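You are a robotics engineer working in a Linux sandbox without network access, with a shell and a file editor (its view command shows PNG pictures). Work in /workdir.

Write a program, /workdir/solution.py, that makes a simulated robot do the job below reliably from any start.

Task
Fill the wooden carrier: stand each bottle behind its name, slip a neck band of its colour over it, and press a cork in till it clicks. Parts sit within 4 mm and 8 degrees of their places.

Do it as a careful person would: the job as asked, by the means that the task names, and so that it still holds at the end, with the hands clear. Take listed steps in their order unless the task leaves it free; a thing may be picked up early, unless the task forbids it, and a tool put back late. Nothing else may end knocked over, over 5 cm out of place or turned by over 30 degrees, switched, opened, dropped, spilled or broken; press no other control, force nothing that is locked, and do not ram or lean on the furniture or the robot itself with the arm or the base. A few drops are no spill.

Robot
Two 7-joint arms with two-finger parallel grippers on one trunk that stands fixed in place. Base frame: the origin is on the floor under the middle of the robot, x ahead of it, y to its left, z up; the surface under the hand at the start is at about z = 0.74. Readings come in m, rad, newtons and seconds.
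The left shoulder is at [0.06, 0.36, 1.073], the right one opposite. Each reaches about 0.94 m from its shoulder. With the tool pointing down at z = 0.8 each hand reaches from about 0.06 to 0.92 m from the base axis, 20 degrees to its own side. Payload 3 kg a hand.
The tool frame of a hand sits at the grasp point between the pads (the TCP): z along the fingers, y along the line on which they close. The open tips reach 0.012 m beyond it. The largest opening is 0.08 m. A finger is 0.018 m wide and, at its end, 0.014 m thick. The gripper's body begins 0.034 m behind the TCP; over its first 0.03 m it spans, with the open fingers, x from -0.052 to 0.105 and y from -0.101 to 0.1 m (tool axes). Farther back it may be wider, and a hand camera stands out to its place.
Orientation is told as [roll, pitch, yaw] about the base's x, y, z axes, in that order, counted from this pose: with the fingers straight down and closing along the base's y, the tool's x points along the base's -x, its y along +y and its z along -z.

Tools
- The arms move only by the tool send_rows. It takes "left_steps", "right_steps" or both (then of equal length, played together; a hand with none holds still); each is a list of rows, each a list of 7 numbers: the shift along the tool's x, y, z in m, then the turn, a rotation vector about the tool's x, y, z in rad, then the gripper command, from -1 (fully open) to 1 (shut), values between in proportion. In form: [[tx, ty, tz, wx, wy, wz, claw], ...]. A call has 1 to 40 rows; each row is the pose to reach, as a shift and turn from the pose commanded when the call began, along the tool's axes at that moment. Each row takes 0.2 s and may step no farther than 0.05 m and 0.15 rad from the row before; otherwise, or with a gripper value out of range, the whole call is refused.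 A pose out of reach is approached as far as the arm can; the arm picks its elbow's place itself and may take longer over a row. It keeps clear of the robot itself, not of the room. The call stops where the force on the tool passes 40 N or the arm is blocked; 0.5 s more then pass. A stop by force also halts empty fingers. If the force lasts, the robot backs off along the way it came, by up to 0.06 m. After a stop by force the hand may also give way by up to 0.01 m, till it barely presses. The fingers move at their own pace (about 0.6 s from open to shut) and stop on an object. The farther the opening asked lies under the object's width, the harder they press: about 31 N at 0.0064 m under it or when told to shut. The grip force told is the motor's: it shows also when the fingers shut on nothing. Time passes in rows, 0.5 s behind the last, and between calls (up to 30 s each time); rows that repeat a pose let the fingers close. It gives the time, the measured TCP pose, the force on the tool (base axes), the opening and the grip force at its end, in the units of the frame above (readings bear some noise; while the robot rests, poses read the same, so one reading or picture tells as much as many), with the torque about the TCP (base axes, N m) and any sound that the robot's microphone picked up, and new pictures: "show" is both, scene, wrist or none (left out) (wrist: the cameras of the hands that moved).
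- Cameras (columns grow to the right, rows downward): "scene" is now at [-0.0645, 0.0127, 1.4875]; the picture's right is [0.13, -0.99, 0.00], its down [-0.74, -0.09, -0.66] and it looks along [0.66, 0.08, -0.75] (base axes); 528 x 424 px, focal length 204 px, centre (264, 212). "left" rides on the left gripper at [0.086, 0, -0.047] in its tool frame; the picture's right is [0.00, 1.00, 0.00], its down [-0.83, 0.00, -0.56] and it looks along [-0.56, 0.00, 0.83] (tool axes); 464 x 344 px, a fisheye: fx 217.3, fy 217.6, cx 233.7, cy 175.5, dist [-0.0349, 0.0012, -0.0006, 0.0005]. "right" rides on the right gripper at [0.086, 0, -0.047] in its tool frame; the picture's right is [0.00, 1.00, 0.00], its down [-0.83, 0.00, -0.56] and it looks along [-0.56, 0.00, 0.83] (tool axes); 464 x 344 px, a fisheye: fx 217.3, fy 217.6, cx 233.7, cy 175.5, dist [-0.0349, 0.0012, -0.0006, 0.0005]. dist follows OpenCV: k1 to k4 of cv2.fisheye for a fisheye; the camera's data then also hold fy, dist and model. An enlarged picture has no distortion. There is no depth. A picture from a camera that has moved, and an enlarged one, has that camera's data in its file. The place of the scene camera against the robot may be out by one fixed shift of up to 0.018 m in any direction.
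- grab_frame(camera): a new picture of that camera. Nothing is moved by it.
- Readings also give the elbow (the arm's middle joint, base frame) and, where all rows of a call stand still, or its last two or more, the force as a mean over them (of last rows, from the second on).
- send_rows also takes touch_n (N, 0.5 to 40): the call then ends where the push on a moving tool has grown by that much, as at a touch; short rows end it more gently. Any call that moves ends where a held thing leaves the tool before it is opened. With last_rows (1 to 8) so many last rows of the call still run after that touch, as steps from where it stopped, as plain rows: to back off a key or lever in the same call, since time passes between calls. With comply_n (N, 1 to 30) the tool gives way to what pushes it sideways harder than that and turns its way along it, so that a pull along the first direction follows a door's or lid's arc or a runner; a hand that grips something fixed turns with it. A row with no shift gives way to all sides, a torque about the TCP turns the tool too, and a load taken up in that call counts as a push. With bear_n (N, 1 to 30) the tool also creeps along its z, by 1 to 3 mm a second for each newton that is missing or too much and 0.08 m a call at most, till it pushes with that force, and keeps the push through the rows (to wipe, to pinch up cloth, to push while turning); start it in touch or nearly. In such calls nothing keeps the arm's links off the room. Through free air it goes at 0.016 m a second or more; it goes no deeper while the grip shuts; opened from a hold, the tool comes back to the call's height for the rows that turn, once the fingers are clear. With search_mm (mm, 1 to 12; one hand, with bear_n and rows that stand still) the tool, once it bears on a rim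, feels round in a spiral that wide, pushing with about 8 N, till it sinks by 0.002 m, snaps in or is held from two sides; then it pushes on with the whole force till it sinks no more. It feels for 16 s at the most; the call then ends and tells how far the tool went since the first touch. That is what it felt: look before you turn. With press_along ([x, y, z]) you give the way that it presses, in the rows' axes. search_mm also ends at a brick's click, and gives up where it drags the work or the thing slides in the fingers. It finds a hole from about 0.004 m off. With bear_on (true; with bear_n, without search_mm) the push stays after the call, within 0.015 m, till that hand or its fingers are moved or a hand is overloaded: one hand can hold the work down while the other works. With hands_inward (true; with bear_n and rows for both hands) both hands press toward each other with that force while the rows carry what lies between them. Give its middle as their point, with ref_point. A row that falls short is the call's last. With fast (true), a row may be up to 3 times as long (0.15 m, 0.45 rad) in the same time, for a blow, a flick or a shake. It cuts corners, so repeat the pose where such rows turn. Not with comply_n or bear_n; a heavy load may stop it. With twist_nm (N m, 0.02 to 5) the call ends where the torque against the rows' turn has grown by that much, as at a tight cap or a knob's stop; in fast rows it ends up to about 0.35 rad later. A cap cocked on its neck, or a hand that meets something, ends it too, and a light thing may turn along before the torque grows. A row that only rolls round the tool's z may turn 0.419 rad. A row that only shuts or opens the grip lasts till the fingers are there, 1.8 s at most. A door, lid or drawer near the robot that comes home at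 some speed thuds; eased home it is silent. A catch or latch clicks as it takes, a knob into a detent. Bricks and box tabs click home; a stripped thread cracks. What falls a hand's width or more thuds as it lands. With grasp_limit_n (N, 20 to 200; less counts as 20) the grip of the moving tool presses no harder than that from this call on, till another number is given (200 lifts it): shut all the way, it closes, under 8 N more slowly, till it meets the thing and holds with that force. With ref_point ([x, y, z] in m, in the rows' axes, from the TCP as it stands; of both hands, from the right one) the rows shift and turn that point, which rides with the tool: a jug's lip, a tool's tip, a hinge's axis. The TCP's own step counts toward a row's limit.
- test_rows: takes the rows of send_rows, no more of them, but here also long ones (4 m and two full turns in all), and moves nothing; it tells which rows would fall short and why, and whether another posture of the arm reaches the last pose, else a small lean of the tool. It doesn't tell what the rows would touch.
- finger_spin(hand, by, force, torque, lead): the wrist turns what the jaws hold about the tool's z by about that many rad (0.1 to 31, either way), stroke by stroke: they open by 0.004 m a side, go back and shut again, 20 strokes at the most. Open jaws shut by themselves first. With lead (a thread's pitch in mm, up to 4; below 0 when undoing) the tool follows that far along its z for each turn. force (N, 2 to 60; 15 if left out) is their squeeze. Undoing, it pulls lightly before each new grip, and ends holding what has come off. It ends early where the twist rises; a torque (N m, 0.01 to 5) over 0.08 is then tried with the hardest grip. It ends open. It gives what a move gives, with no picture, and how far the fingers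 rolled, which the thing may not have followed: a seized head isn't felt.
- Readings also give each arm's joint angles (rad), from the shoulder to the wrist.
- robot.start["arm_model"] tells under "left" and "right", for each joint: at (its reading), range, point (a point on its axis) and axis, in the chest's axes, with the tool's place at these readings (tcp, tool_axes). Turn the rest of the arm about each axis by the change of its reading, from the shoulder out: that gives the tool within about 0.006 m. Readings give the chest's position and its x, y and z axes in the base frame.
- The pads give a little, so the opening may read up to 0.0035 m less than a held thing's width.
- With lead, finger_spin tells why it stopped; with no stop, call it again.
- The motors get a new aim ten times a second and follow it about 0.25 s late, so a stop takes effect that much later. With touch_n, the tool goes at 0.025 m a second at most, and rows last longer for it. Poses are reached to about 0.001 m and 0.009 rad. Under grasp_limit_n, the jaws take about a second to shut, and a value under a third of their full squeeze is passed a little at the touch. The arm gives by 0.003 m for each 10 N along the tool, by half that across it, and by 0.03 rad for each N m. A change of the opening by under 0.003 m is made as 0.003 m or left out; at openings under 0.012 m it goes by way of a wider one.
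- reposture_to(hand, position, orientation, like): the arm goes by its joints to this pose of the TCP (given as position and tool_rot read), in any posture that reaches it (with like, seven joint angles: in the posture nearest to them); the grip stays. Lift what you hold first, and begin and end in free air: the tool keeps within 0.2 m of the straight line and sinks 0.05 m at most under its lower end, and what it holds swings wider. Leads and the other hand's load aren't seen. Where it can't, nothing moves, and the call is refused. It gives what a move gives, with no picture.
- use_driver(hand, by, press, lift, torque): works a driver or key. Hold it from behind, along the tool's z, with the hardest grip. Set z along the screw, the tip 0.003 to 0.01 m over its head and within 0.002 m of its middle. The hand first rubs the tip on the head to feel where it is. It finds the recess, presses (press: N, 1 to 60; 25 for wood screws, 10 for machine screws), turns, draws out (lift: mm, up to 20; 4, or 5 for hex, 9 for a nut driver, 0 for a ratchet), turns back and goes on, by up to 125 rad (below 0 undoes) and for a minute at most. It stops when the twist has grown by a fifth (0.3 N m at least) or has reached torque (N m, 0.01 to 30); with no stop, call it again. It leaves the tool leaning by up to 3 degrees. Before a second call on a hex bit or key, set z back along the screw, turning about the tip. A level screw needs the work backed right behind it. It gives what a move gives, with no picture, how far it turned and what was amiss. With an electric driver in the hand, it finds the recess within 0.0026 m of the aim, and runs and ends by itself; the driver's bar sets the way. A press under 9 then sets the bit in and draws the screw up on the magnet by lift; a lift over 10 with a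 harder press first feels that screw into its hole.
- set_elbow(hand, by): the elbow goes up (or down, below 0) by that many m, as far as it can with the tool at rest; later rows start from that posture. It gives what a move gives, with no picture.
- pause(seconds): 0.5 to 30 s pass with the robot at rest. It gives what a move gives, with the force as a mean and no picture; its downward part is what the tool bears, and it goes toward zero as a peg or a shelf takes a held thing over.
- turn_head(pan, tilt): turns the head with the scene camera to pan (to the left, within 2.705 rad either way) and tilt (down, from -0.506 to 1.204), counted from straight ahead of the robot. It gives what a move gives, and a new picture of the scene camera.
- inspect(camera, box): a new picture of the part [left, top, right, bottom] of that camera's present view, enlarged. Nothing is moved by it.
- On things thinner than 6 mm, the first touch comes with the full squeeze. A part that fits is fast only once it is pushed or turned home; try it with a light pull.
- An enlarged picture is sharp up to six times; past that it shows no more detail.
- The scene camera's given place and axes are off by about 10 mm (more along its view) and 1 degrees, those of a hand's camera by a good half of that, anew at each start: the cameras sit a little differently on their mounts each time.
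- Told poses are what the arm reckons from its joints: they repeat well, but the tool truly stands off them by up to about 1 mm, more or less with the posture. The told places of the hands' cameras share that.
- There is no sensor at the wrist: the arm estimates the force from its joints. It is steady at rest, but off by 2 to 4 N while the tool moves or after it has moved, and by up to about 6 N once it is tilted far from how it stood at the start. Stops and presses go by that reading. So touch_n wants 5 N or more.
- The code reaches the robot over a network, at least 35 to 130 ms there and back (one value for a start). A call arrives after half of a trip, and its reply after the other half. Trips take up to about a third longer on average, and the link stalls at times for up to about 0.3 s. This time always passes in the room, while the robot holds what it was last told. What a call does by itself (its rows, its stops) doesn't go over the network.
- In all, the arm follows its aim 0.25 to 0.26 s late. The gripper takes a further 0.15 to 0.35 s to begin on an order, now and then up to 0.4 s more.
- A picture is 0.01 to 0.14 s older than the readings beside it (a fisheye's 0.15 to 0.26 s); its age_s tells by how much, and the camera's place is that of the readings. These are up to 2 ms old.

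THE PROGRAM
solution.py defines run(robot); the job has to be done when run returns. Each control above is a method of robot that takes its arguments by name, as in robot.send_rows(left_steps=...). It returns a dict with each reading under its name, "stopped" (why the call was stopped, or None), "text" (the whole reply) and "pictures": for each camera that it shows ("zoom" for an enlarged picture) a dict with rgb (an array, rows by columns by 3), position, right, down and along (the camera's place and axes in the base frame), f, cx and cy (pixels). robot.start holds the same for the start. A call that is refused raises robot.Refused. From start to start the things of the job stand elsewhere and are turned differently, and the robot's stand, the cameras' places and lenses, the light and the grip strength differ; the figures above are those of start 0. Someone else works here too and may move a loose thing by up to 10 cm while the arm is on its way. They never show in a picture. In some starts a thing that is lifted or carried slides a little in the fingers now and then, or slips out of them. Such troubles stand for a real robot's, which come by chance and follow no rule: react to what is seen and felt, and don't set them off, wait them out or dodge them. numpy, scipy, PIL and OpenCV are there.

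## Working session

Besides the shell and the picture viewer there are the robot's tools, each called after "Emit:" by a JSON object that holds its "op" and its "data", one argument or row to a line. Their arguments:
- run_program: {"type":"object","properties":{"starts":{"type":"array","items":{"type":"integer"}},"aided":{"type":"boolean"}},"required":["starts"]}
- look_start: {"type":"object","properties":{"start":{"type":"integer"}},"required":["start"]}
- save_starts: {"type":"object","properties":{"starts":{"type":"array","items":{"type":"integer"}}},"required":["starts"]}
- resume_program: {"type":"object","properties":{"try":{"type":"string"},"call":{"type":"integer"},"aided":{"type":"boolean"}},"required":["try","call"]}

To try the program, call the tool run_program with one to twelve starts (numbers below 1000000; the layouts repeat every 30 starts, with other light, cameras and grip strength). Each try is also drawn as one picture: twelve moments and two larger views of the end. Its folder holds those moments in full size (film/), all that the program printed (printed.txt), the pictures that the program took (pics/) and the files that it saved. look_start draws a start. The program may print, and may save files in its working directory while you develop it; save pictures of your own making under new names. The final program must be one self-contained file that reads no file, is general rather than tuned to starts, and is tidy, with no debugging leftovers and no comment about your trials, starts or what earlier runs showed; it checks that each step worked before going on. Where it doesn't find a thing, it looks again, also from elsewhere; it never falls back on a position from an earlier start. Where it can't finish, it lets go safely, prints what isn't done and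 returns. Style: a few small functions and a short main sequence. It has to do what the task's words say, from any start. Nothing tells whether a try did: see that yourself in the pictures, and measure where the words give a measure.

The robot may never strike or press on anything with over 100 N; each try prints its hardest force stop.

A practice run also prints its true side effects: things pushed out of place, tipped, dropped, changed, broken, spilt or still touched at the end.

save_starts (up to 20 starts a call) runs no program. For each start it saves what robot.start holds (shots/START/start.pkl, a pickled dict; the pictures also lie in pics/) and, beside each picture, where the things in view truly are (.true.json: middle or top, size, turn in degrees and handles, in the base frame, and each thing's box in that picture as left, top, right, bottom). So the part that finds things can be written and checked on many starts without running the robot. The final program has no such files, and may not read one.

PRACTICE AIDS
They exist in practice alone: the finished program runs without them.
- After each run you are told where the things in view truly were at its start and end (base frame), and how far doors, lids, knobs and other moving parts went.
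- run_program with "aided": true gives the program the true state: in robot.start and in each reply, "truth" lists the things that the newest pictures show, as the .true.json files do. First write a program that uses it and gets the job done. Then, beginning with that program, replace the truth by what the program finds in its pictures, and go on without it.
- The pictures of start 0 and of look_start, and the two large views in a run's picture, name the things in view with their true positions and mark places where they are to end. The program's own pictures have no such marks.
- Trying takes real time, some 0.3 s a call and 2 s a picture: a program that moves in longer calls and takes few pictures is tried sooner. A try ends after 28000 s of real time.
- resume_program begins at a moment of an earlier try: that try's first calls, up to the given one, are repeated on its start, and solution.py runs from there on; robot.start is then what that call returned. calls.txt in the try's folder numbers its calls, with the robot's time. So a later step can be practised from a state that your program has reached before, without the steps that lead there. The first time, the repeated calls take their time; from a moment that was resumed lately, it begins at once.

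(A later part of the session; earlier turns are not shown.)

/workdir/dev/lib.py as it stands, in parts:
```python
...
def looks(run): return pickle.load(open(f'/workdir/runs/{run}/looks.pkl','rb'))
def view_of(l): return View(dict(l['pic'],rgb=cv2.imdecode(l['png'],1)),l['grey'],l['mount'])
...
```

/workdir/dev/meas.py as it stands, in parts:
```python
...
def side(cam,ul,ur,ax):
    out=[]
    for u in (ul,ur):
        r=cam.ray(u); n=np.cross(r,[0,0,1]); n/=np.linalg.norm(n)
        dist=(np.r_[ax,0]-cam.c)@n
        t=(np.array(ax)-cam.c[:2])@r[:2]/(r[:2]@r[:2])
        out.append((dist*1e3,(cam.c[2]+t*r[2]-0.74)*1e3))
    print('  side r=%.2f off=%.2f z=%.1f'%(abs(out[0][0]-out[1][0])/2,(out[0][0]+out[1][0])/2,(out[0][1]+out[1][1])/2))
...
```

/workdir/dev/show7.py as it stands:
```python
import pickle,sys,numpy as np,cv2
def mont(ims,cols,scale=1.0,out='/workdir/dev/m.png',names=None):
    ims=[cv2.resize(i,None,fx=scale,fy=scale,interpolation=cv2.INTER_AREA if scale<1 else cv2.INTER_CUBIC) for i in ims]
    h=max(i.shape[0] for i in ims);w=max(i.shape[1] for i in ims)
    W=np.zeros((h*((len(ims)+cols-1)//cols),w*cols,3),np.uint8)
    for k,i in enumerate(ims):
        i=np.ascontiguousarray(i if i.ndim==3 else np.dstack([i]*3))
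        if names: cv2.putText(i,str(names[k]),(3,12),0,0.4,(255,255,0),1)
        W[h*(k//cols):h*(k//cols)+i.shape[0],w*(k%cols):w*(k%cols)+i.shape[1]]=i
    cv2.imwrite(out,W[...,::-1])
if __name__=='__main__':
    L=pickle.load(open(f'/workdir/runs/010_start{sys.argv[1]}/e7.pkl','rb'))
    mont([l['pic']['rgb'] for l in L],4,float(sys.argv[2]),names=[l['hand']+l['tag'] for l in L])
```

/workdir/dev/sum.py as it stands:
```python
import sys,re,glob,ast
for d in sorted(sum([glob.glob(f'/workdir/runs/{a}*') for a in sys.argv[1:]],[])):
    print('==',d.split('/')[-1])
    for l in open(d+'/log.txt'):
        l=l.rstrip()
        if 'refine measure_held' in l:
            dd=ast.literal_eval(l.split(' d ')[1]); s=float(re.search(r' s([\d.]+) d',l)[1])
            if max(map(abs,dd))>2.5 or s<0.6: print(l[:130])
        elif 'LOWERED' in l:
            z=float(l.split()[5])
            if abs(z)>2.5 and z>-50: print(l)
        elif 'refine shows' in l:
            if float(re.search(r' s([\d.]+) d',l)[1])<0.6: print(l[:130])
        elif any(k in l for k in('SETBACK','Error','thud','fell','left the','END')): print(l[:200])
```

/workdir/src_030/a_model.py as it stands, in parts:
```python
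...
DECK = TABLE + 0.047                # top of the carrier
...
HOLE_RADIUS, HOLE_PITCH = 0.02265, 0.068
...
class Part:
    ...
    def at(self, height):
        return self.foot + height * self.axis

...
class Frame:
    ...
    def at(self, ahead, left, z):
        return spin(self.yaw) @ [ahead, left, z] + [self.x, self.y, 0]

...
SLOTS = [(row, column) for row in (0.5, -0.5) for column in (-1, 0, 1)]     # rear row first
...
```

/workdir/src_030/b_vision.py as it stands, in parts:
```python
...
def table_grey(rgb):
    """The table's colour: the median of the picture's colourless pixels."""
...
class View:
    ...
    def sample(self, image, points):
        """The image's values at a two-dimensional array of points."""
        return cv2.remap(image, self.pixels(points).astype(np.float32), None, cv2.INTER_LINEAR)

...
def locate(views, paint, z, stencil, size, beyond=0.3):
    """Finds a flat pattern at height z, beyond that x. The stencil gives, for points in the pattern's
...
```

```bash
cd /workdir && python3 dev/sum.py 030 | cut -c1-170; head -30 runs/030_start95/log.txt | cut -c1-200; ls runs/030_start95/pics | head -30; cat dev/lib.py
```

```text
== 030_start100
 590.9 END cpu 24.0
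== 030_start101
 198.2 refine measure_held bottle/green foot[3.4, -1.1, 106.5] ax[-1.7, 0.0, -1.0] s0.96 d [-7.8, -1.6, 1.9]
 587.5 SETBACK the cork is not where it was
 596.8 SETBACK the cork is not where it was
 642.4 END cpu 25.1
== 030_start90
 236.8 SETBACK the band is not where it was
 247.1 SETBACK the band is not where it was
 592.9 LOWERED cork over seat 14.8 off [0.6, -0.9]
 613.3 END cpu 22.8
== 030_start91
 307.6 refine measure_held band/green foot[0.6, -1.1, 19.3] ax[0.1, -0.1, -1.0] s1.00 d [-0.0, -1.1, 3.4]
 555.5 END cpu 19.9
== 030_start92
 407.5 SETBACK the cork is not where it was
 416.9 SETBACK the cork is not where it was
 548.8 END cpu 20.8
== 030_start93
 382.6 refine measure_held band/green foot[1.3, -0.4, 19.9] ax[-1.3, -0.2, -1.0] s0.92 d [1.5, -0.4, 3.9]
 640.7 END cpu 24.2
== 030_start94
 315.0 refine measure_held band/green foot[-0.1, -1.2, 19.7] ax[-0.0, 0.1, -1.0] s1.00 d [-0.1, -1.1, 3.9]
 451.6 LOWERED cork over seat 3.8 off [0.8, 0.2]
 541.5 LOWERED cork over seat 4.9 off [1.2, 0.7]
 615.7 END cpu 26.1
== 030_start95
  25.8 SETBACK the carrier is not to be seen
  49.5 SETBACK the carrier is not to be seen
  73.0 SETBACK the carrier is not to be seen
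  78.6 END cpu 5.8
== 030_start96
 563.8 END cpu 22.5
== 030_start97
 618.7 LOWERED cork over seat 15.3 off [0.9, 0.9]
 620.3 refine measure_held cork/cork foot[12.2, 1.6, 21.5] ax[-25.5, -0.0, -0.9] s0.86 d [2.6, 1.9, -0.1]
 624.2 LOWERED cork over seat 15.1 off [0.4, 0.8]
 628.1 LOWERED cork over seat 15.1 off [-0.4, 0.4]
 632.0 LOWERED cork over seat 15.0 off [0.8, 0.6]
 636.0 LOWERED cork over seat 15.1 off [0.7, 0.7]
 639.9 LOWERED cork over seat 15.3 off [0.5, 0.5]
 643.9 LOWERED cork over seat 15.3 off [-0.1, 0.8]
 647.9 LOWERED cork over seat 14.6 off [0.4, 0.3]
 649.4 SETBACK the cork does not go into its place
 671.3 refine shows cork/cork foot[711.5, 118.3, 855.9] ax[-0.0, 0.0, 1.0] s0.02 d [-0.0, 0.0, -0.1]
 675.4 refine shows cork/cork foot[711.7, 118.2, 856.3] ax[0.0, -0.0, 1.0] s0.02 d [0.1, -0.0, 0.3]
 708.3 END cpu 27.2
== 030_start98
 416.8 SETBACK the band is not where it was
 426.5 SETBACK the band is not where it was
 641.0 END cpu 28.5
== 030_start99
  92.9 SETBACK the cork is not where it was
 424.3 SETBACK the cork is not where it was
 597.3 END cpu 25.5
   3.0  #1 r park 12 [379.8, -470.3, 1120.1] tw19 tl0 F [0.2, -0.8, 0.5] w 0.08 q [-0.1, -0.7, -0.2, 2.6, -0.1, 1.3, -0.2] 
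   7.3  #2 l visit 13 [649.3, 121.3, 1118.7] tw-0 tl-17 F [-3.7, -1.1, -0.4] w 0.08 q [0.3, 0.5, 0.2, 1.2, -0.1, 1.7, 0.0] 
   7.3  #3 look 0 ['visit', 'find_carrier']
   7.3 locate wood [754.0, -6.0, 0.0] 0.12
  11.0  #4 l visit 13 [558.9, -65.8, 1117.7] tw0 tl-17 F [-4.9, -1.7, -0.3] w 0.08 q [0.5, 0.6, 0.3, 1.1, -0.1, 1.8, 0.1] 
  11.0  #5 look 1 ['visit', 'find_carrier']
  11.0 locate wood [756.0, -20.0, -34.9] 0.26
  15.4  #6 l visit 17 [545.8, 306.2, 1117.8] tw-0 tl-17 F [-3.2, -1.1, -0.6] w 0.08 q [0.1, -0.0, 0.0, 1.9, 0.0, 1.5, -0.0] 
  15.4  #7 look 2 ['visit', 'find_carrier']
  15.4 locate wood [760.0, -18.0, 0.0] 0.34
  21.4  #8 l visit 24 [608.1, -54.1, 1118.0] tw-0 tl-17 F [-3.6, -2.7, -0.1] w 0.08 q [0.6, 0.8, 0.2, 0.6, -0.1, 2.0, 0.0] 
  21.4  #9 look 3 ['visit', 'find_carrier']
  21.4 locate wood [758.0, -18.0, -34.9] 0.24
  25.8  #10 l visit 17 [742.8, 304.6, 1117.8] tw0 tl-17 F [-3.8, -0.3, -0.1] w 0.08 q [0.1, 0.8, 0.0, 0.7, -0.0, 1.9, 0.0] 
  25.8  #11 look 4 ['visit', 'find_carrier']
  25.8 locate wood [760.0, 52.0, 0.0] 0.3
  25.8 SETBACK the carrier is not to be seen
  27.3  #12 l set_fingers 1 [742.8, 304.6, 1117.9] tw0 tl-17 F [-3.8, -0.2, -0.1] w 0.08 q [0.1, 0.8, 0.0, 0.7, -0.0, 1.9, 0.0] 
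  28.1  #13 l rise 1 [742.8, 304.6, 1117.9] tw0 tl-17 F [-3.7, -0.3, -0.1] w 0.08 q [0.1, 0.8, 0.0, 0.7, -0.0, 1.9, 0.0] 
  31.2  #14 l visit 13 [650.6, 120.7, 1119.2] tw-0 tl-17 F [-1.8, -2.2, 1.2] w 0.08 q [0.3, 0.5, 0.1, 1.2, -0.1, 1.7, 0.0] 
  31.2  #15 look 5 ['visit', 'find_carrier']
  31.2 locate wood [758.0, -18.0, -34.9] 0.15
  34.8  #16 l visit 13 [558.1, -64.7, 1117.2] tw0 tl-17 F [-2.5, -1.5, 0.0] w 0.08 q [0.5, 0.6, 0.3, 1.1, -0.1, 1.8, 0.1] 
  34.8  #17 look 6 ['visit', 'find_carrier']
  34.8 locate wood [756.0, -20.0, -34.9] 0.2
  39.2  #18 l visit 17 [546.1, 306.0, 1118.6] tw-0 tl-17 F [-4.4, -0.9, 0.5] w 0.08 q [0.1, -0.0, -0.0, 1.9, 0.0, 1.5, -0.0] 
  39.2  #19 look 7 ['visit', 'find_carrier']
  39.2 locate wood [760.0, -18.0, 0.0] 0.33
  45.2  #20 l visit 24 [607.5, -53.8, 1117.1] tw0 tl-17 F [-2.5, -1.2, -0.1] w 0.08 q [0.6, 0.8, 0.2, 0.7, -0.1, 2.0, 0.0] 
  45.2  #21 look 8 ['visit', 'find_carrier']
000_left.json
000_left.png
000_right.json
000_right.png
000_scene.json
000_scene.png
005_zoom.json
005_zoom.png
007_zoom.json
007_zoom.png
010_zoom.json
010_zoom.png
013_zoom.json
013_zoom.png
015_zoom.json
015_zoom.png
020_zoom.json
020_zoom.png
023_zoom.json
023_zoom.png
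025_zoom.json
025_zoom.png
028_zoom.json
028_zoom.png
030_zoom.json
030_zoom.png
035_zoom.json
035_zoom.png
038_zoom.json
038_zoom.png
import sys,pickle,time,glob
sys.path.insert(0,'/workdir/dev')
from show7 import mont
for _f in sorted(glob.glob('/workdir/src/[a-e]_*.py')): exec(compile(open(_f).read(),_f,'exec'))
np.set_printoptions(suppress=True,linewidth=200,precision=4)
def draw(view,part,im,col=(0,255,255),text=True):
    pts=part_edges(view,part,0.001)[0]
    for u in view.pixels(pts): cv2.circle(im,tuple(np.round(u).astype(int).tolist()),0,col,-1)
    if text: cv2.putText(im,'%s%.2f'%(part.kind.name[:2],part.score),tuple(view.pixels(part.middle).astype(int).tolist()),0,.4,(255,255,255))
import json,os,re
KINDS={k.name:k for k in (BOTTLE,BAND,CORK)}
def part_of(t): return None if t is None else Part(KINDS[t[0]],*t[1:])
class FakeRobot: Refused=KeyError; start=pickle.load(open('/workdir/shots/0/start.pkl','rb'))
def bench_of(st):
    b=Bench(FakeRobot); f=lambda x:x and Frame(*x)
    b.carrier,b.rack,b.card=f(st['carrier']),f(st['rack']),f(st['card']); b.names=st['names']; b.loose=[part_of(t) for t in st['loose']]; b.home={(KINDS[k],s) for k,s in st['home']}
    b.busy=b.arms[0]; return b
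def looks(run): return pickle.load(open(f'/workdir/runs/{run}/looks.pkl','rb'))
def view_of(l): return View(dict(l['pic'],rgb=cv2.imdecode(l['png'],1)),l['grey'],l['mount'])
def pp(p): return 'None' if p is None else '%s/%s %s ax%s s%.2f'%(p.kind.name,p.paint,(p.foot*1e3).round(1).tolist(),np.degrees(p.axis[:2]).round(1).tolist(),p.score)
def recal(L):
    for side in('left','right'):
        cal=[view_of(l) for l in L if l['side']==side and 'calibrate_camera'==l['who'][1]]
        m=calibrate(cal,Frame(*L[25]['state']['carrier']))[0]
        for l in L:
            if l['side']==side: l['mount']=m
    return L
```

View /workdir/runs/030_start95/film.png

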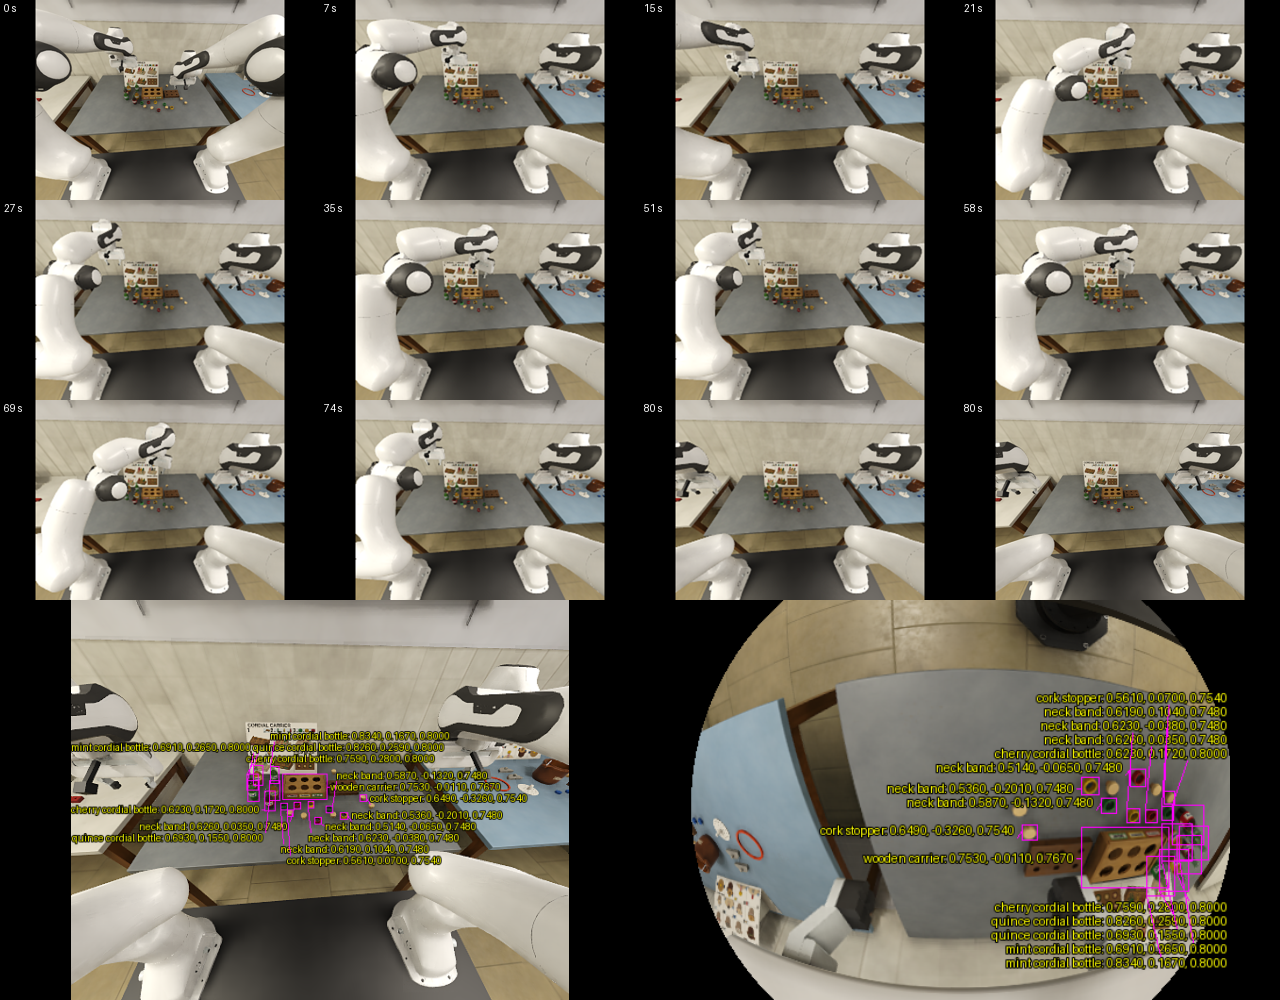

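```bash
cd /workdir/dev && cat > t12.py <<'E'
from lib import *
def hsv(rgb):
    r,g,b=np.moveaxis(rgb/(rgb.sum(-1,keepdims=True)+1e-3),-1,0); u,v=r-g,(r+g)/2-b
    return np.stack([np.degrees(np.arctan2(v,u)),np.hypot(u,v),rgb.max(-1)],-1)
def deck_pts(c):
    g=np.array(list(product(np.linspace(-.07,.07,29),np.linspace(-.1,.1,41))))
    hole=np.min([np.hypot(g[:,0]-r*HOLE_PITCH,g[:,1]-k*HOLE_PITCH) for r,k in SLOTS],axis=0)
    g=g[hole>HOLE_RADIUS+0.008]
    return np.array([c.at(a,b,DECK) for a,b in g])[None]
for d in sorted(glob.glob('/workdir/runs/0[23]*_start*')):
    run=d.split('/')[-1]
    if not os.path.exists(d+'/looks.pkl'): continue
    try: L=looks(run)
    except Exception: continue
    out=[]
    for side in('left','right'):
        ls=[l for l in L if l['side']==side]
        if not ls: continue
        l=ls[0]
        try: v=view_of(l)
        except Exception as e: continue
        c,s=locate([v],'wood',DECK,carrier_stencil,0.16)
        x=hsv(v.sample(v.rgb,deck_pts(c)))[0]
        out.append('%s grey%s s%.2f hsv%s'%(side[0],l['grey'].round(0),s,np.median(x,0).round(3)))
    print(run,*out,flush=True)
E
python3 t12.py
```

```text
020_start35 l grey[94. 97. 94.] s0.81 hsv[60.178  0.267  1.414] r grey[112. 109. 104.] s0.83 hsv[60.912  0.258  1.442]
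020_start36 l grey[125. 125. 118.] s0.80 hsv[61.009  0.25   1.406] r grey[123. 120. 115.] s0.81 hsv[61.552  0.251  1.314]
020_start38 l grey[93. 87. 82.] s0.86 hsv[61.67   0.265  1.496] r grey[96. 90. 84.] s0.78 hsv[61.165  0.267  1.42 ]
020_start41 l grey[96. 93. 90.] s0.83 hsv[61.441  0.247  1.578] r grey[121. 121. 119.] s0.81 hsv[60.226  0.257  1.345]
020_start42 l grey[99. 92. 82.] s0.85 hsv[61.293  0.255  1.536] r grey[88. 83. 80.] s0.84 hsv[59.845  0.278  1.274]
020_start43 l grey[96. 94. 91.] s0.83 hsv[61.051  0.265  1.462] r grey[99. 95. 92.] s0.84 hsv[60.551  0.263  1.44 ]
020_start44 l grey[72. 73. 67.] s0.85 hsv[60.518  0.264  1.769] r grey[80. 79. 72.] s0.80 hsv[57.342  0.288  1.382]
020_start46 l grey[99. 97. 94.] s0.85 hsv[60.584  0.25   1.539] r grey[106. 111. 112.] s0.84 hsv[60.121  0.255  1.389]
020_start48 l grey[84. 82. 80.] s0.86 hsv[60.58   0.263  1.522] r grey[98. 93. 90.] s0.81 hsv[59.121  0.274  1.238]
020_start7 l grey[89. 89. 84.] s0.85 hsv[60.972  0.265  1.458] r grey[109. 105.  96.] s0.82 hsv[61.31   0.258  1.434]
021_start31 l grey[110. 102.  89.] s0.84 hsv[61.995  0.249  1.583] r grey[108. 104.  92.] s0.75 hsv[60.696  0.266  1.377]
021_start32 l grey[85. 85. 77.] s0.84 hsv[60.885  0.253  1.765] r grey[89. 87. 79.] s0.75 hsv[59.32   0.275  1.351]
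021_start33 l grey[92. 89. 85.] s0.86 hsv[60.628  0.263  1.608] r grey[85. 83. 80.] s0.85 hsv[58.294  0.281  1.35 ]
021_start45 l grey[133. 125. 115.] s0.80 hsv[61.541  0.251  1.422] r grey[133. 130. 120.] s0.68 hsv[61.029  0.259  1.18 ]
021_start47 l grey[94. 92. 84.] s0.82 hsv[60.637  0.253  1.695] r grey[96. 97. 90.] s0.80 hsv[58.783  0.271  1.283]
021_start49 l grey[95. 95. 88.] s0.81 hsv[59.551  0.27   1.44 ] r grey[67. 74. 74.] s0.85 hsv[59.74   0.278  1.445]
022_start30 l grey[ 98. 101. 102.] s0.87 hsv[60.359  0.255  1.568] r grey[102. 106. 104.] s0.81 hsv[60.313  0.26   1.394]
022_start34 l grey[92. 96. 96.] s0.86 hsv[60.562  0.256  1.66 ] r grey[90. 91. 91.] s0.78 hsv[59.194  0.273  1.403]
022_start37 l grey[115. 114. 116.] s0.83 hsv[60.507  0.249  1.46 ] r grey[116. 116. 113.] s0.82 hsv[60.011  0.253  1.433]
022_start39 l grey[92. 90. 84.] s0.85 hsv[61.063  0.254  1.636] r grey[98. 97. 89.] s0.83 hsv[59.403  0.273  1.278]
022_start40 l grey[90. 94. 94.] s0.85 hsv[60.955  0.253  1.711] r grey[93. 96. 93.] s0.74 hsv[59.698  0.269  1.478]
022_start46 l grey[99. 97. 93.] s0.84 hsv[60.355  0.248  1.537] r grey[106. 111. 112.] s0.84 hsv[60.151  0.255  1.387]
022_start61 l grey[94. 95. 90.] s0.86 hsv[60.903  0.251  1.624] r grey[82. 85. 82.] s0.84 hsv[59.978  0.273  1.363]
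022_start62 l grey[81. 75. 66.] s0.76 hsv[61.482  0.259  1.8  ] r grey[94. 88. 78.] s0.72 hsv[58.786  0.274  1.38 ]
022_start63 l grey[82. 84. 79.] s0.86 hsv[60.323  0.259  1.612] r grey[88. 85. 78.] s0.82 hsv[58.725  0.283  1.262]
022_start75 l grey[86. 87. 87.] s0.83 hsv[60.725  0.252  1.583] r grey[118. 115. 109.] s0.76 hsv[59.966  0.262  1.203]
022_start77 l grey[112. 102.  97.] s0.73 hsv[61.471  0.235  1.626] r grey[ 97.  99. 102.] s0.83 hsv[60.913  0.258  1.32 ]
022_start79 l grey[92. 89. 84.] s0.84 hsv[60.074  0.269  1.412] r grey[96. 99. 98.] s0.83 hsv[59.955  0.263  1.461]
023_start34 l grey[92. 96. 96.] s0.86 hsv[60.566  0.256  1.66 ] r grey[90. 91. 91.] s0.77 hsv[59.118  0.273  1.399]
023_start39 l grey[92. 90. 84.] s0.85 hsv[61.06   0.254  1.636] r grey[98. 97. 89.] s0.82 hsv[59.332  0.273  1.276]
023_start75 l grey[86. 87. 87.] s0.83 hsv[60.744  0.252  1.585] r grey[118. 115. 109.] s0.76 hsv[60.02   0.263  1.201]
024_start34 l grey[92. 96. 96.] s0.86 hsv[60.566  0.256  1.66 ] r grey[90. 91. 91.] s0.77 hsv[59.124  0.273  1.4  ]
024_start39 l grey[92. 90. 84.] s0.85 hsv[61.065  0.254  1.637] r grey[98. 96. 89.] s0.83 hsv[60.227  0.272  1.277]
024_start75 l grey[86. 87. 87.] s0.83 hsv[60.744  0.252  1.585] r grey[119. 115. 110.] s0.75 hsv[60.648  0.262  1.191]
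025_start34 l grey[92. 96. 96.] s0.86 hsv[60.577  0.256  1.658] r grey[90. 91. 91.] s0.78 hsv[59.146  0.273  1.402]
025_start37 l grey[115. 114. 116.] s0.83 hsv[60.51   0.249  1.461] r grey[117. 116. 113.] s0.80 hsv[60.534  0.25   1.422]
026_start31 l grey[110. 102.  89.] s0.84 hsv[62.012  0.249  1.584] r grey[108. 104.  92.] s0.75 hsv[60.743  0.266  1.376]
026_start32 l grey[85. 85. 77.] s0.84 hsv[60.893  0.253  1.765] r grey[88. 86. 78.] s0.75 hsv[59.322  0.275  1.361]
026_start33 l grey[93. 89. 85.] s0.86 hsv[61.356  0.26   1.592] r grey[85. 84. 80.] s0.82 hsv[57.454  0.283  1.351]
026_start45 l grey[132. 125. 114.] s0.80 hsv[60.84   0.252  1.43 ] r grey[132. 129. 120.] s0.68 hsv[61.236  0.261  1.183]
026_start47 l grey[94. 92. 84.] s0.82 hsv[60.637  0.253  1.695] r grey[95. 95. 88.] s0.81 hsv[59.263  0.267  1.288]
026_start49 l grey[95. 95. 88.] s0.81 hsv[59.57   0.27   1.438] r grey[67. 74. 74.] s0.85 hsv[59.765  0.278  1.451]
027_start0
028_start49
029_start60 l grey[88. 84. 76.] s0.85 hsv[60.796  0.271  1.535] r grey[85. 80. 71.] s0.83 hsv[59.76   0.28   1.437]
029_start64 l grey[97. 88. 79.] s0.85 hsv[62.11   0.254  1.679] r grey[99. 93. 81.] s0.81 hsv[61.104  0.27   1.275]
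029_start65 l grey[105. 103. 100.] s0.73 hsv[61.066  0.264  1.367] r grey[87. 88. 85.] s0.85 hsv[60.668  0.263  1.477]
029_start66 l grey[100.  99.  95.] s0.83 hsv[60.921  0.265  1.433] r grey[96. 96. 91.] s0.83 hsv[60.477  0.266  1.347]
029_start67 l grey[90. 88. 84.] s0.86 hsv[60.125  0.27   1.46 ] r grey[96. 93. 90.] s0.81 hsv[61.171  0.268  1.388]
029_start68 l grey[107. 103.  96.] s0.85 hsv[61.192  0.257  1.526] r grey[94. 93. 90.] s0.78 hsv[60.814  0.268  1.423]
029_start69 l grey[100.  96.  87.] s0.84 hsv[61.466  0.251  1.518] r grey[137. 129. 117.] s0.75 hsv[61.385  0.261  1.228]
029_start70 l grey[88. 82. 78.] s0.86 hsv[61.361  0.259  1.686] r grey[97. 89. 84.] s0.82 hsv[59.779  0.273  1.324]
029_start71 l grey[83. 80. 75.] s0.86 hsv[60.201  0.27   1.587] r grey[83. 77. 69.] s0.82 hsv[58.715  0.287  1.374]
029_start72 l grey[92. 88. 77.] s0.86 hsv[60.663  0.264  1.605] r grey[95. 94. 83.] s0.81 hsv[58.785  0.274  1.292]
029_start73 l grey[106. 101.  89.] s0.83 hsv[61.183  0.269  1.395] r grey[105. 101.  90.] s0.82 hsv[61.224  0.265  1.445]
029_start74 l grey[120. 114. 105.] s0.75 hsv[61.113  0.237  1.608] r grey[115. 108.  99.] s0.80 hsv[60.753  0.264  1.257]
030_start100 l grey[90. 90. 85.] s0.87 hsv[60.674  0.256  1.678] r grey[95. 95. 91.] s0.82 hsv[60.181  0.267  1.423]
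030_start101 l grey[79. 77. 73.] s0.87 hsv[60.21   0.267  1.595] r grey[100.  97.  92.] s0.82 hsv[57.964  0.272  1.402]
030_start90 l grey[103. 104.  99.] s0.86 hsv[60.341  0.258  1.551] r grey[89. 91. 88.] s0.84 hsv[59.403  0.273  1.398]
030_start91 l grey[84. 85. 81.] s0.84 hsv[60.543  0.26   1.635] r grey[93. 88. 80.] s0.84 hsv[60.077  0.276  1.323]
030_start92 l grey[82. 78. 77.] s0.84 hsv[61.863  0.251  1.725] r grey[94. 85. 77.] s0.80 hsv[59.732  0.272  1.279]
030_start93 l grey[78. 80. 75.] s0.88 hsv[60.367  0.266  1.624] r grey[92. 94. 87.] s0.79 hsv[57.528  0.28   1.317]
030_start94 l grey[89. 85. 73.] s0.87 hsv[61.458  0.263  1.57 ] r grey[88. 89. 79.] s0.83 hsv[59.571  0.276  1.329]
030_start95 l grey[215. 215. 203.] s0.12 hsv[68.815  0.218  1.182]
030_start96 l grey[109. 116. 116.] s0.84 hsv[60.15   0.253  1.493] r grey[ 98. 103. 103.] s0.82 hsv[60.151  0.26   1.435]
030_start97 l grey[108. 103.  94.] s0.80 hsv[60.648  0.266  1.428] r grey[111. 101.  92.] s0.84 hsv[62.034  0.259  1.424]
030_start98 l grey[113. 107.  98.] s0.85 hsv[61.706  0.256  1.468] r grey[94. 92. 87.] s0.84 hsv[60.925  0.268  1.366]
030_start99 l grey[100. 107. 106.] s0.84 hsv[59.641  0.25   1.537] r grey[126. 122. 116.] s0.79 hsv[60.426  0.26   1.258]
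```

View /workdir/runs/030_start95/pics/005_zoom.png

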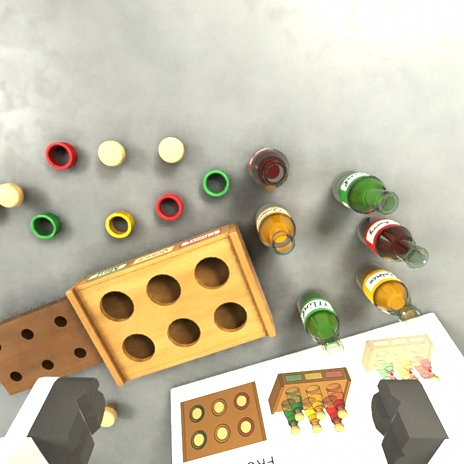

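```bash
cd /workdir/dev && python3 - <<'E'
from lib import *
ims=[cv2.imread(f'/workdir/runs/030_start{s}/pics/000_{c}.png') for s in (95,96) for c in('left','right')]
cv2.imwrite('m.png',np.vstack([np.hstack(ims[:2]),np.hstack(ims[2:])]))
for im in ims: print(im.mean(),np.median(im))
E
cat ../runs/030_start95/pics/000_left.json; ls ../shots
```

```text
178.13346615209838 200.0
95.32296261026464 104.0
95.5363664461374 104.0
88.11361016439454 94.0
{"position": [0.5819, 0.1978, 1.1379], "right": [0.0002, 1.0, -0.0013], "down": [0.8266, 0.0006, 0.5627], "along": [0.5627, -0.0011, -0.8266], "f": 217.3, "cx": 233.7, "cy": 175.5, "fy": 217.6, "dist": [-0.0349, 0.0012, -0.0006, 0.0005], "model": "fisheye", "age_s": 0.233}0
1
10
11
12
13
14
15
16
17
18
19
2
3
4
5
6
7
8
9
```

View /workdir/dev/m.png

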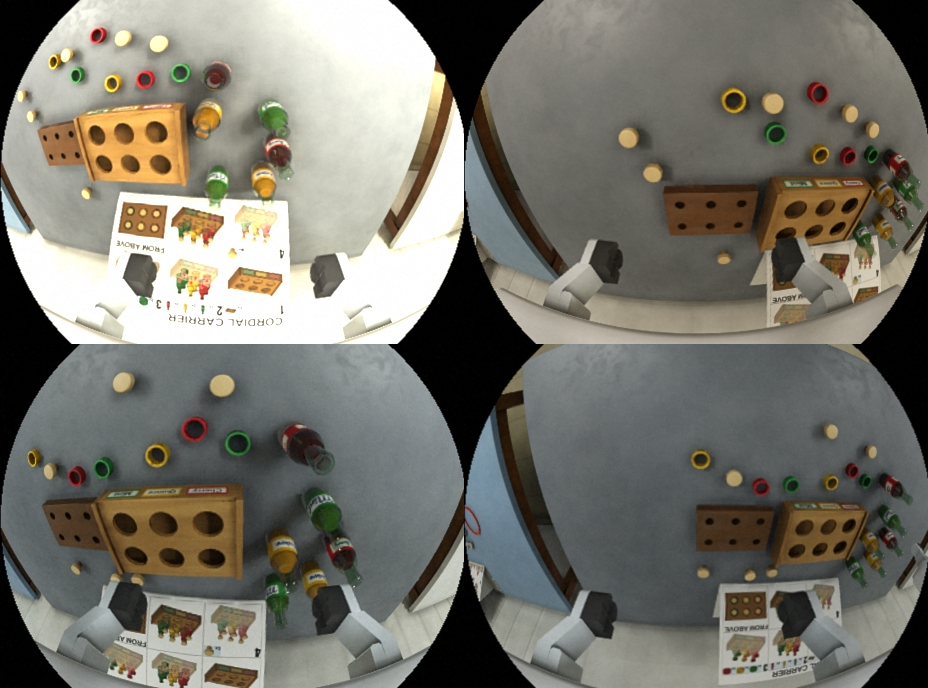

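Emit:
{"op": "save_starts", "data": {
  "starts": [300,301,302,303,304,305,306,307,308,309,310,311,312,313,314,315,316,317,318,319]
}}

```text
shots/300: start.pkl, pics/000_scene.true.json, pics/000_right.true.json, pics/000_left.true.json
shots/301: start.pkl, pics/000_scene.true.json, pics/000_right.true.json, pics/000_left.true.json
shots/302: start.pkl, pics/000_scene.true.json, pics/000_right.true.json, pics/000_left.true.json
shots/303: start.pkl, pics/000_scene.true.json, pics/000_right.true.json, pics/000_left.true.json
shots/304: start.pkl, pics/000_scene.true.json, pics/000_right.true.json, pics/000_left.true.json
shots/305: start.pkl, pics/000_scene.true.json, pics/000_right.true.json, pics/000_left.true.json
shots/306: start.pkl, pics/000_scene.true.json, pics/000_right.true.json, pics/000_left.true.json
shots/307: start.pkl, pics/000_scene.true.json, pics/000_right.true.json, pics/000_left.true.json
shots/308: start.pkl, pics/000_scene.true.json, pics/000_right.true.json, pics/000_left.true.json
shots/309: start.pkl, pics/000_scene.true.json, pics/000_right.true.json, pics/000_left.true.json
shots/310: start.pkl, pics/000_scene.true.json, pics/000_right.true.json, pics/000_left.true.json
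shots/311: start.pkl, pics/000_scene.true.json, pics/000_right.true.json, pics/000_left.true.json
shots/312: start.pkl, pics/000_scene.true.json, pics/000_right.true.json, pics/000_left.true.json
shots/313: start.pkl, pics/000_scene.true.json, pics/000_right.true.json, pics/000_left.true.json
shots/314: start.pkl, pics/000_scene.true.json, pics/000_right.true.json, pics/000_left.true.json
shots/315: start.pkl, pics/000_scene.true.json, pics/000_right.true.json, pics/000_left.true.json
shots/316: start.pkl, pics/000_scene.true.json, pics/000_right.true.json, pics/000_left.true.json
shots/317: start.pkl, pics/000_scene.true.json, pics/000_right.true.json, pics/000_left.true.json
shots/318: start.pkl, pics/000_scene.true.json, pics/000_right.true.json, pics/000_left.true.json
shots/319: start.pkl, pics/000_scene.true.json, pics/000_right.true.json, pics/000_left.true.json
```

Emit:
{"op": "save_starts", "data": {
  "starts": [330,331,332,333,334,335,336,337,338,339,340,341,342,343,344,345,346,347,348,349]
}}

```text
shots/330: start.pkl, pics/000_scene.true.json, pics/000_right.true.json, pics/000_left.true.json
shots/331: start.pkl, pics/000_scene.true.json, pics/000_right.true.json, pics/000_left.true.json
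shots/332: start.pkl, pics/000_scene.true.json, pics/000_right.true.json, pics/000_left.true.json
shots/333: start.pkl, pics/000_scene.true.json, pics/000_right.true.json, pics/000_left.true.json
shots/334: start.pkl, pics/000_scene.true.json, pics/000_right.true.json, pics/000_left.true.json
shots/335: start.pkl, pics/000_scene.true.json, pics/000_right.true.json, pics/000_left.true.json
shots/336: start.pkl, pics/000_scene.true.json, pics/000_right.true.json, pics/000_left.true.json
shots/337: start.pkl, pics/000_scene.true.json, pics/000_right.true.json, pics/000_left.true.json
shots/338: start.pkl, pics/000_scene.true.json, pics/000_right.true.json, pics/000_left.true.json
shots/339: start.pkl, pics/000_scene.true.json, pics/000_right.true.json, pics/000_left.true.json
shots/340: start.pkl, pics/000_scene.true.json, pics/000_right.true.json, pics/000_left.true.json
shots/341: start.pkl, pics/000_scene.true.json, pics/000_right.true.json, pics/000_left.true.json
shots/342: start.pkl, pics/000_scene.true.json, pics/000_right.true.json, pics/000_left.true.json
shots/343: start.pkl, pics/000_scene.true.json, pics/000_right.true.json, pics/000_left.true.json
shots/344: start.pkl, pics/000_scene.true.json, pics/000_right.true.json, pics/000_left.true.json
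shots/345: start.pkl, pics/000_scene.true.json, pics/000_right.true.json, pics/000_left.true.json
shots/346: start.pkl, pics/000_scene.true.json, pics/000_right.true.json, pics/000_left.true.json
shots/347: start.pkl, pics/000_scene.true.json, pics/000_right.true.json, pics/000_left.true.json
shots/348: start.pkl, pics/000_scene.true.json, pics/000_right.true.json, pics/000_left.true.json
shots/349: start.pkl, pics/000_scene.true.json, pics/000_right.true.json, pics/000_left.true.json
```

Emit:
{"op": "save_starts", "data": {
  "starts": [360,361,362,363,364,365,366,367,368,369,370,371,372,373,374,375,376,377,378,379]
}}

```text
shots/360: start.pkl, pics/000_scene.true.json, pics/000_right.true.json, pics/000_left.true.json
shots/361: start.pkl, pics/000_scene.true.json, pics/000_right.true.json, pics/000_left.true.json
shots/362: start.pkl, pics/000_scene.true.json, pics/000_right.true.json, pics/000_left.true.json
shots/363: start.pkl, pics/000_scene.true.json, pics/000_right.true.json, pics/000_left.true.json
shots/364: start.pkl, pics/000_scene.true.json, pics/000_right.true.json, pics/000_left.true.json
shots/365: start.pkl, pics/000_scene.true.json, pics/000_right.true.json, pics/000_left.true.json
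shots/366: start.pkl, pics/000_scene.true.json, pics/000_right.true.json, pics/000_left.true.json
shots/367: start.pkl, pics/000_scene.true.json, pics/000_right.true.json, pics/000_left.true.json
shots/368: start.pkl, pics/000_scene.true.json, pics/000_right.true.json, pics/000_left.true.json
shots/369: start.pkl, pics/000_scene.true.json, pics/000_right.true.json, pics/000_left.true.json
shots/370: start.pkl, pics/000_scene.true.json, pics/000_right.true.json, pics/000_left.true.json
shots/371: start.pkl, pics/000_scene.true.json, pics/000_right.true.json, pics/000_left.true.json
shots/372: start.pkl, pics/000_scene.true.json, pics/000_right.true.json, pics/000_left.true.json
shots/373: start.pkl, pics/000_scene.true.json, pics/000_right.true.json, pics/000_left.true.json
shots/374: start.pkl, pics/000_scene.true.json, pics/000_right.true.json, pics/000_left.true.json
shots/375: start.pkl, pics/000_scene.true.json, pics/000_right.true.json, pics/000_left.true.json
shots/376: start.pkl, pics/000_scene.true.json, pics/000_right.true.json, pics/000_left.true.json
shots/377: start.pkl, pics/000_scene.true.json, pics/000_right.true.json, pics/000_left.true.json
shots/378: start.pkl, pics/000_scene.true.json, pics/000_right.true.json, pics/000_left.true.json
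shots/379: start.pkl, pics/000_scene.true.json, pics/000_right.true.json, pics/000_left.true.json
```

Emit:
{"op": "save_starts", "data": {
  "starts": [390,391,392,393,394,395,396,397,398,399,400,401,402,403,404,405,406,407,408,409]
}}

```text
shots/390: start.pkl, pics/000_scene.true.json, pics/000_right.true.json, pics/000_left.true.json
shots/391: start.pkl, pics/000_scene.true.json, pics/000_right.true.json, pics/000_left.true.json
shots/392: start.pkl, pics/000_scene.true.json, pics/000_right.true.json, pics/000_left.true.json
shots/393: start.pkl, pics/000_scene.true.json, pics/000_right.true.json, pics/000_left.true.json
shots/394: start.pkl, pics/000_scene.true.json, pics/000_right.true.json, pics/000_left.true.json
shots/395: start.pkl, pics/000_scene.true.json, pics/000_right.true.json, pics/000_left.true.json
shots/396: start.pkl, pics/000_scene.true.json, pics/000_right.true.json, pics/000_left.true.json
shots/397: start.pkl, pics/000_scene.true.json, pics/000_right.true.json, pics/000_left.true.json
shots/398: start.pkl, pics/000_scene.true.json, pics/000_right.true.json, pics/000_left.true.json
shots/399: start.pkl, pics/000_scene.true.json, pics/000_right.true.json, pics/000_left.true.json
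shots/400: start.pkl, pics/000_scene.true.json, pics/000_right.true.json, pics/000_left.true.json
shots/401: start.pkl, pics/000_scene.true.json, pics/000_right.true.json, pics/000_left.true.json
shots/402: start.pkl, pics/000_scene.true.json, pics/000_right.true.json, pics/000_left.true.json
shots/403: start.pkl, pics/000_scene.true.json, pics/000_right.true.json, pics/000_left.true.json
shots/404: start.pkl, pics/000_scene.true.json, pics/000_right.true.json, pics/000_left.true.json
shots/405: start.pkl, pics/000_scene.true.json, pics/000_right.true.json, pics/000_left.true.json
shots/406: start.pkl, pics/000_scene.true.json, pics/000_right.true.json, pics/000_left.true.json
shots/407: start.pkl, pics/000_scene.true.json, pics/000_right.true.json, pics/000_left.true.json
shots/408: start.pkl, pics/000_scene.true.json, pics/000_right.true.json, pics/000_left.true.json
shots/409: start.pkl, pics/000_scene.true.json, pics/000_right.true.json, pics/000_left.true.json
```

Emit:
{"op": "save_starts", "data": {
  "starts": [420,421,422,423,424,425,426,427,428,429,430,431,432,433,434,435,436,437,438,439]
}}

```text
shots/420: start.pkl, pics/000_scene.true.json, pics/000_right.true.json, pics/000_left.true.json
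shots/421: start.pkl, pics/000_scene.true.json, pics/000_right.true.json, pics/000_left.true.json
shots/422: start.pkl, pics/000_scene.true.json, pics/000_right.true.json, pics/000_left.true.json
shots/423: start.pkl, pics/000_scene.true.json, pics/000_right.true.json, pics/000_left.true.json
shots/424: start.pkl, pics/000_scene.true.json, pics/000_right.true.json, pics/000_left.true.json
shots/425: start.pkl, pics/000_scene.true.json, pics/000_right.true.json, pics/000_left.true.json
shots/426: start.pkl, pics/000_scene.true.json, pics/000_right.true.json, pics/000_left.true.json
shots/427: start.pkl, pics/000_scene.true.json, pics/000_right.true.json, pics/000_left.true.json
shots/428: start.pkl, pics/000_scene.true.json, pics/000_right.true.json, pics/000_left.true.json
shots/429: start.pkl, pics/000_scene.true.json, pics/000_right.true.json, pics/000_left.true.json
shots/430: start.pkl, pics/000_scene.true.json, pics/000_right.true.json, pics/000_left.true.json
shots/431: start.pkl, pics/000_scene.true.json, pics/000_right.true.json, pics/000_left.true.json
shots/432: start.pkl, pics/000_scene.true.json, pics/000_right.true.json, pics/000_left.true.json
shots/433: start.pkl, pics/000_scene.true.json, pics/000_right.true.json, pics/000_left.true.json
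shots/434: start.pkl, pics/000_scene.true.json, pics/000_right.true.json, pics/000_left.true.json
shots/435: start.pkl, pics/000_scene.true.json, pics/000_right.true.json, pics/000_left.true.json
shots/436: start.pkl, pics/000_scene.true.json, pics/000_right.true.json, pics/000_left.true.json
shots/437: start.pkl, pics/000_scene.true.json, pics/000_right.true.json, pics/000_left.true.json
shots/438: start.pkl, pics/000_scene.true.json, pics/000_right.true.json, pics/000_left.true.json
shots/439: start.pkl, pics/000_scene.true.json, pics/000_right.true.json, pics/000_left.true.json
```

```bash
cd /workdir/dev && cat > t13.py <<'E'
from lib import *
rows=[]
for d in glob.glob('/workdir/shots/*'):
    s=int(d.split('/')[-1]); st=pickle.load(open(d+'/start.pkl','rb'))
    for c in('left','right'):
        im=st['pictures'][c]['rgb'][20:200,110:350]
        g=table_grey(im)
        f=im.astype(np.float32); hp=f-cv2.GaussianBlur(f,(0,0),1.0)
        rows.append((g.mean(),s,c,g,np.median(np.abs(hp))/g.mean()*100,np.mean(im.max(2)>=254)))
rows.sort(key=lambda r:r[0])
for r in rows[:10]+rows[-25:]: print('%.0f'%r[0],*r[1:4],'noise %.2f clip %.3f'%r[4:])
print(np.percentile([r[0] for r in rows],[0,5,25,50,75,95,100]))
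print('noise',np.percentile([r[4] for r in rows],[0,5,25,50,75,95,100]), [r[1:3] for r in sorted(rows,key=lambda r:r[4])[-5:]])
print('cast',np.percentile([r[3][0]/r[3][2] for r in rows],[0,5,25,50,75,95,100]))
E
python3 t13.py
```

```text
58 401 left [59. 59. 55.] noise 1.81 clip 0.000
63 422 right [68. 64. 58.] noise 1.22 clip 0.000
64 336 left [66. 65. 61.] noise 1.40 clip 0.000
65 363 left [68. 66. 60.] noise 2.46 clip 0.000
66 315 left [66. 67. 65.] noise 1.13 clip 0.000
66 371 right [70. 68. 61.] noise 0.75 clip 0.000
67 343 left [70. 69. 61.] noise 1.73 clip 0.000
67 18 left [72. 69. 60.] noise 1.98 clip 0.000
67 434 right [66. 69. 67.] noise 1.79 clip 0.000
69 336 right [66. 70. 71.] noise 1.38 clip 0.000
112 346 left [111. 114. 110.] noise 0.59 clip 0.000
112 394 right [111. 115. 110.] noise 0.66 clip 0.000
112 307 left [108. 113. 115.] noise 0.82 clip 0.000
112 397 left [110. 112. 114.] noise 1.19 clip 0.000
113 435 right [109. 113. 116.] noise 0.61 clip 0.000
113 433 left [111. 114. 113.] noise 0.95 clip 0.000
113 313 right [122. 115. 102.] noise 0.47 clip 0.000
114 304 right [123. 117. 103.] noise 0.49 clip 0.000
114 397 right [114. 114. 115.] noise 0.90 clip 0.000
115 348 left [123. 115. 107.] noise 0.59 clip 0.000
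116 319 right [116. 118. 115.] noise 0.64 clip 0.000
116 378 right [122. 118. 109.] noise 0.95 clip 0.000
117 348 right [137. 115. 100.] noise 0.36 clip 0.000
120 367 left [118. 121. 120.] noise 0.81 clip 0.000
121 304 left [129. 123. 110.] noise 0.47 clip 0.000
121 8 right [119. 122. 122.] noise 0.68 clip 0.000
122 400 right [124. 123. 118.] noise 0.79 clip 0.000
123 313 left [130. 125. 114.] noise 0.51 clip 0.000
124 300 right [119. 125. 127.] noise 0.89 clip 0.000
125 394 left [126. 126. 122.] noise 1.31 clip 0.000
126 430 left [130. 128. 119.] noise 0.47 clip 0.000
126 430 right [131. 128. 118.] noise 0.45 clip 0.000
129 8 left [129. 130. 129.] noise 0.37 clip 0.000
136 6 right [135. 138. 136.] noise 0.44 clip 0.000
136 347 right [138. 141. 130.] noise 0.88 clip 0.001
[ 57.6667  70.3083  82.      89.5     98.6667 117.45   136.3333]
noise [0.3632 0.4739 0.6744 0.8805 1.2436 1.6642 2.4606] [(434, 'right'), (315, 'right'), (401, 'left'), (18, 'left'), (363, 'left')]
cast [0.8837 0.9343 1.0117 1.0751 1.1309 1.2308 1.37  ]
```

```bash
cd /workdir/dev && python3 - <<'E'
from lib import *
ims=[];sc=[]
for s in sorted(int(d.split('/')[-1]) for d in glob.glob('/workdir/shots/*')):
    st=pickle.load(open(f'/workdir/shots/{s}/start.pkl','rb'))
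    for c in('left','right'): ims.append(cv2.resize(st['pictures'][c]['rgb'][...,::-1],(93,69),interpolation=cv2.INTER_AREA))
    im=st['pictures']['scene']['rgb']; sc.append((im.mean().round(),s))
    
cv2.imwrite('m.png',np.vstack([np.hstack(ims[i:i+16]) for i in range(0,240,16)]))
print(sorted(sc)[:5],sorted(sc)[-5:])
# sharpness
sh=[]
for s in sorted(int(d.split('/')[-1]) for d in glob.glob('/workdir/shots/*')):
    st=pickle.load(open(f'/workdir/shots/{s}/start.pkl','rb'))
    for c in('left','right'):
        f=st['pictures'][c]['rgb'].astype(np.float32).mean(2)[20:320,110:350]
        a=np.abs(cv2.Laplacian(cv2.GaussianBlur(f,(0,0),0.6),-1)); b=np.abs(cv2.Laplacian(cv2.GaussianBlur(f,(0,0),2),-1))
        sh.append((round(float(np.percentile(a,99)/np.percentile(b,99)),2),s,c))
sh.sort(); print(sh[:6],sh[120],sh[-3:])
E
```

```text
[(np.float64(82.0), 9), (np.float64(87.0), 365), (np.float64(90.0), 14), (np.float64(94.0), 401), (np.float64(95.0), 5)] [(np.float64(151.0), 6), (np.float64(153.0), 436), (np.float64(154.0), 378), (np.float64(155.0), 300), (np.float64(167.0), 435)]
[(2.74, 436, 'right'), (2.86, 10, 'right'), (2.88, 337, 'right'), (2.9, 364, 'right'), (2.98, 391, 'right'), (3.01, 1, 'left')] (4.51, 3, 'left') [(6.74, 363, 'left'), (6.76, 302, 'left'), (6.82, 16, 'left')]
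```

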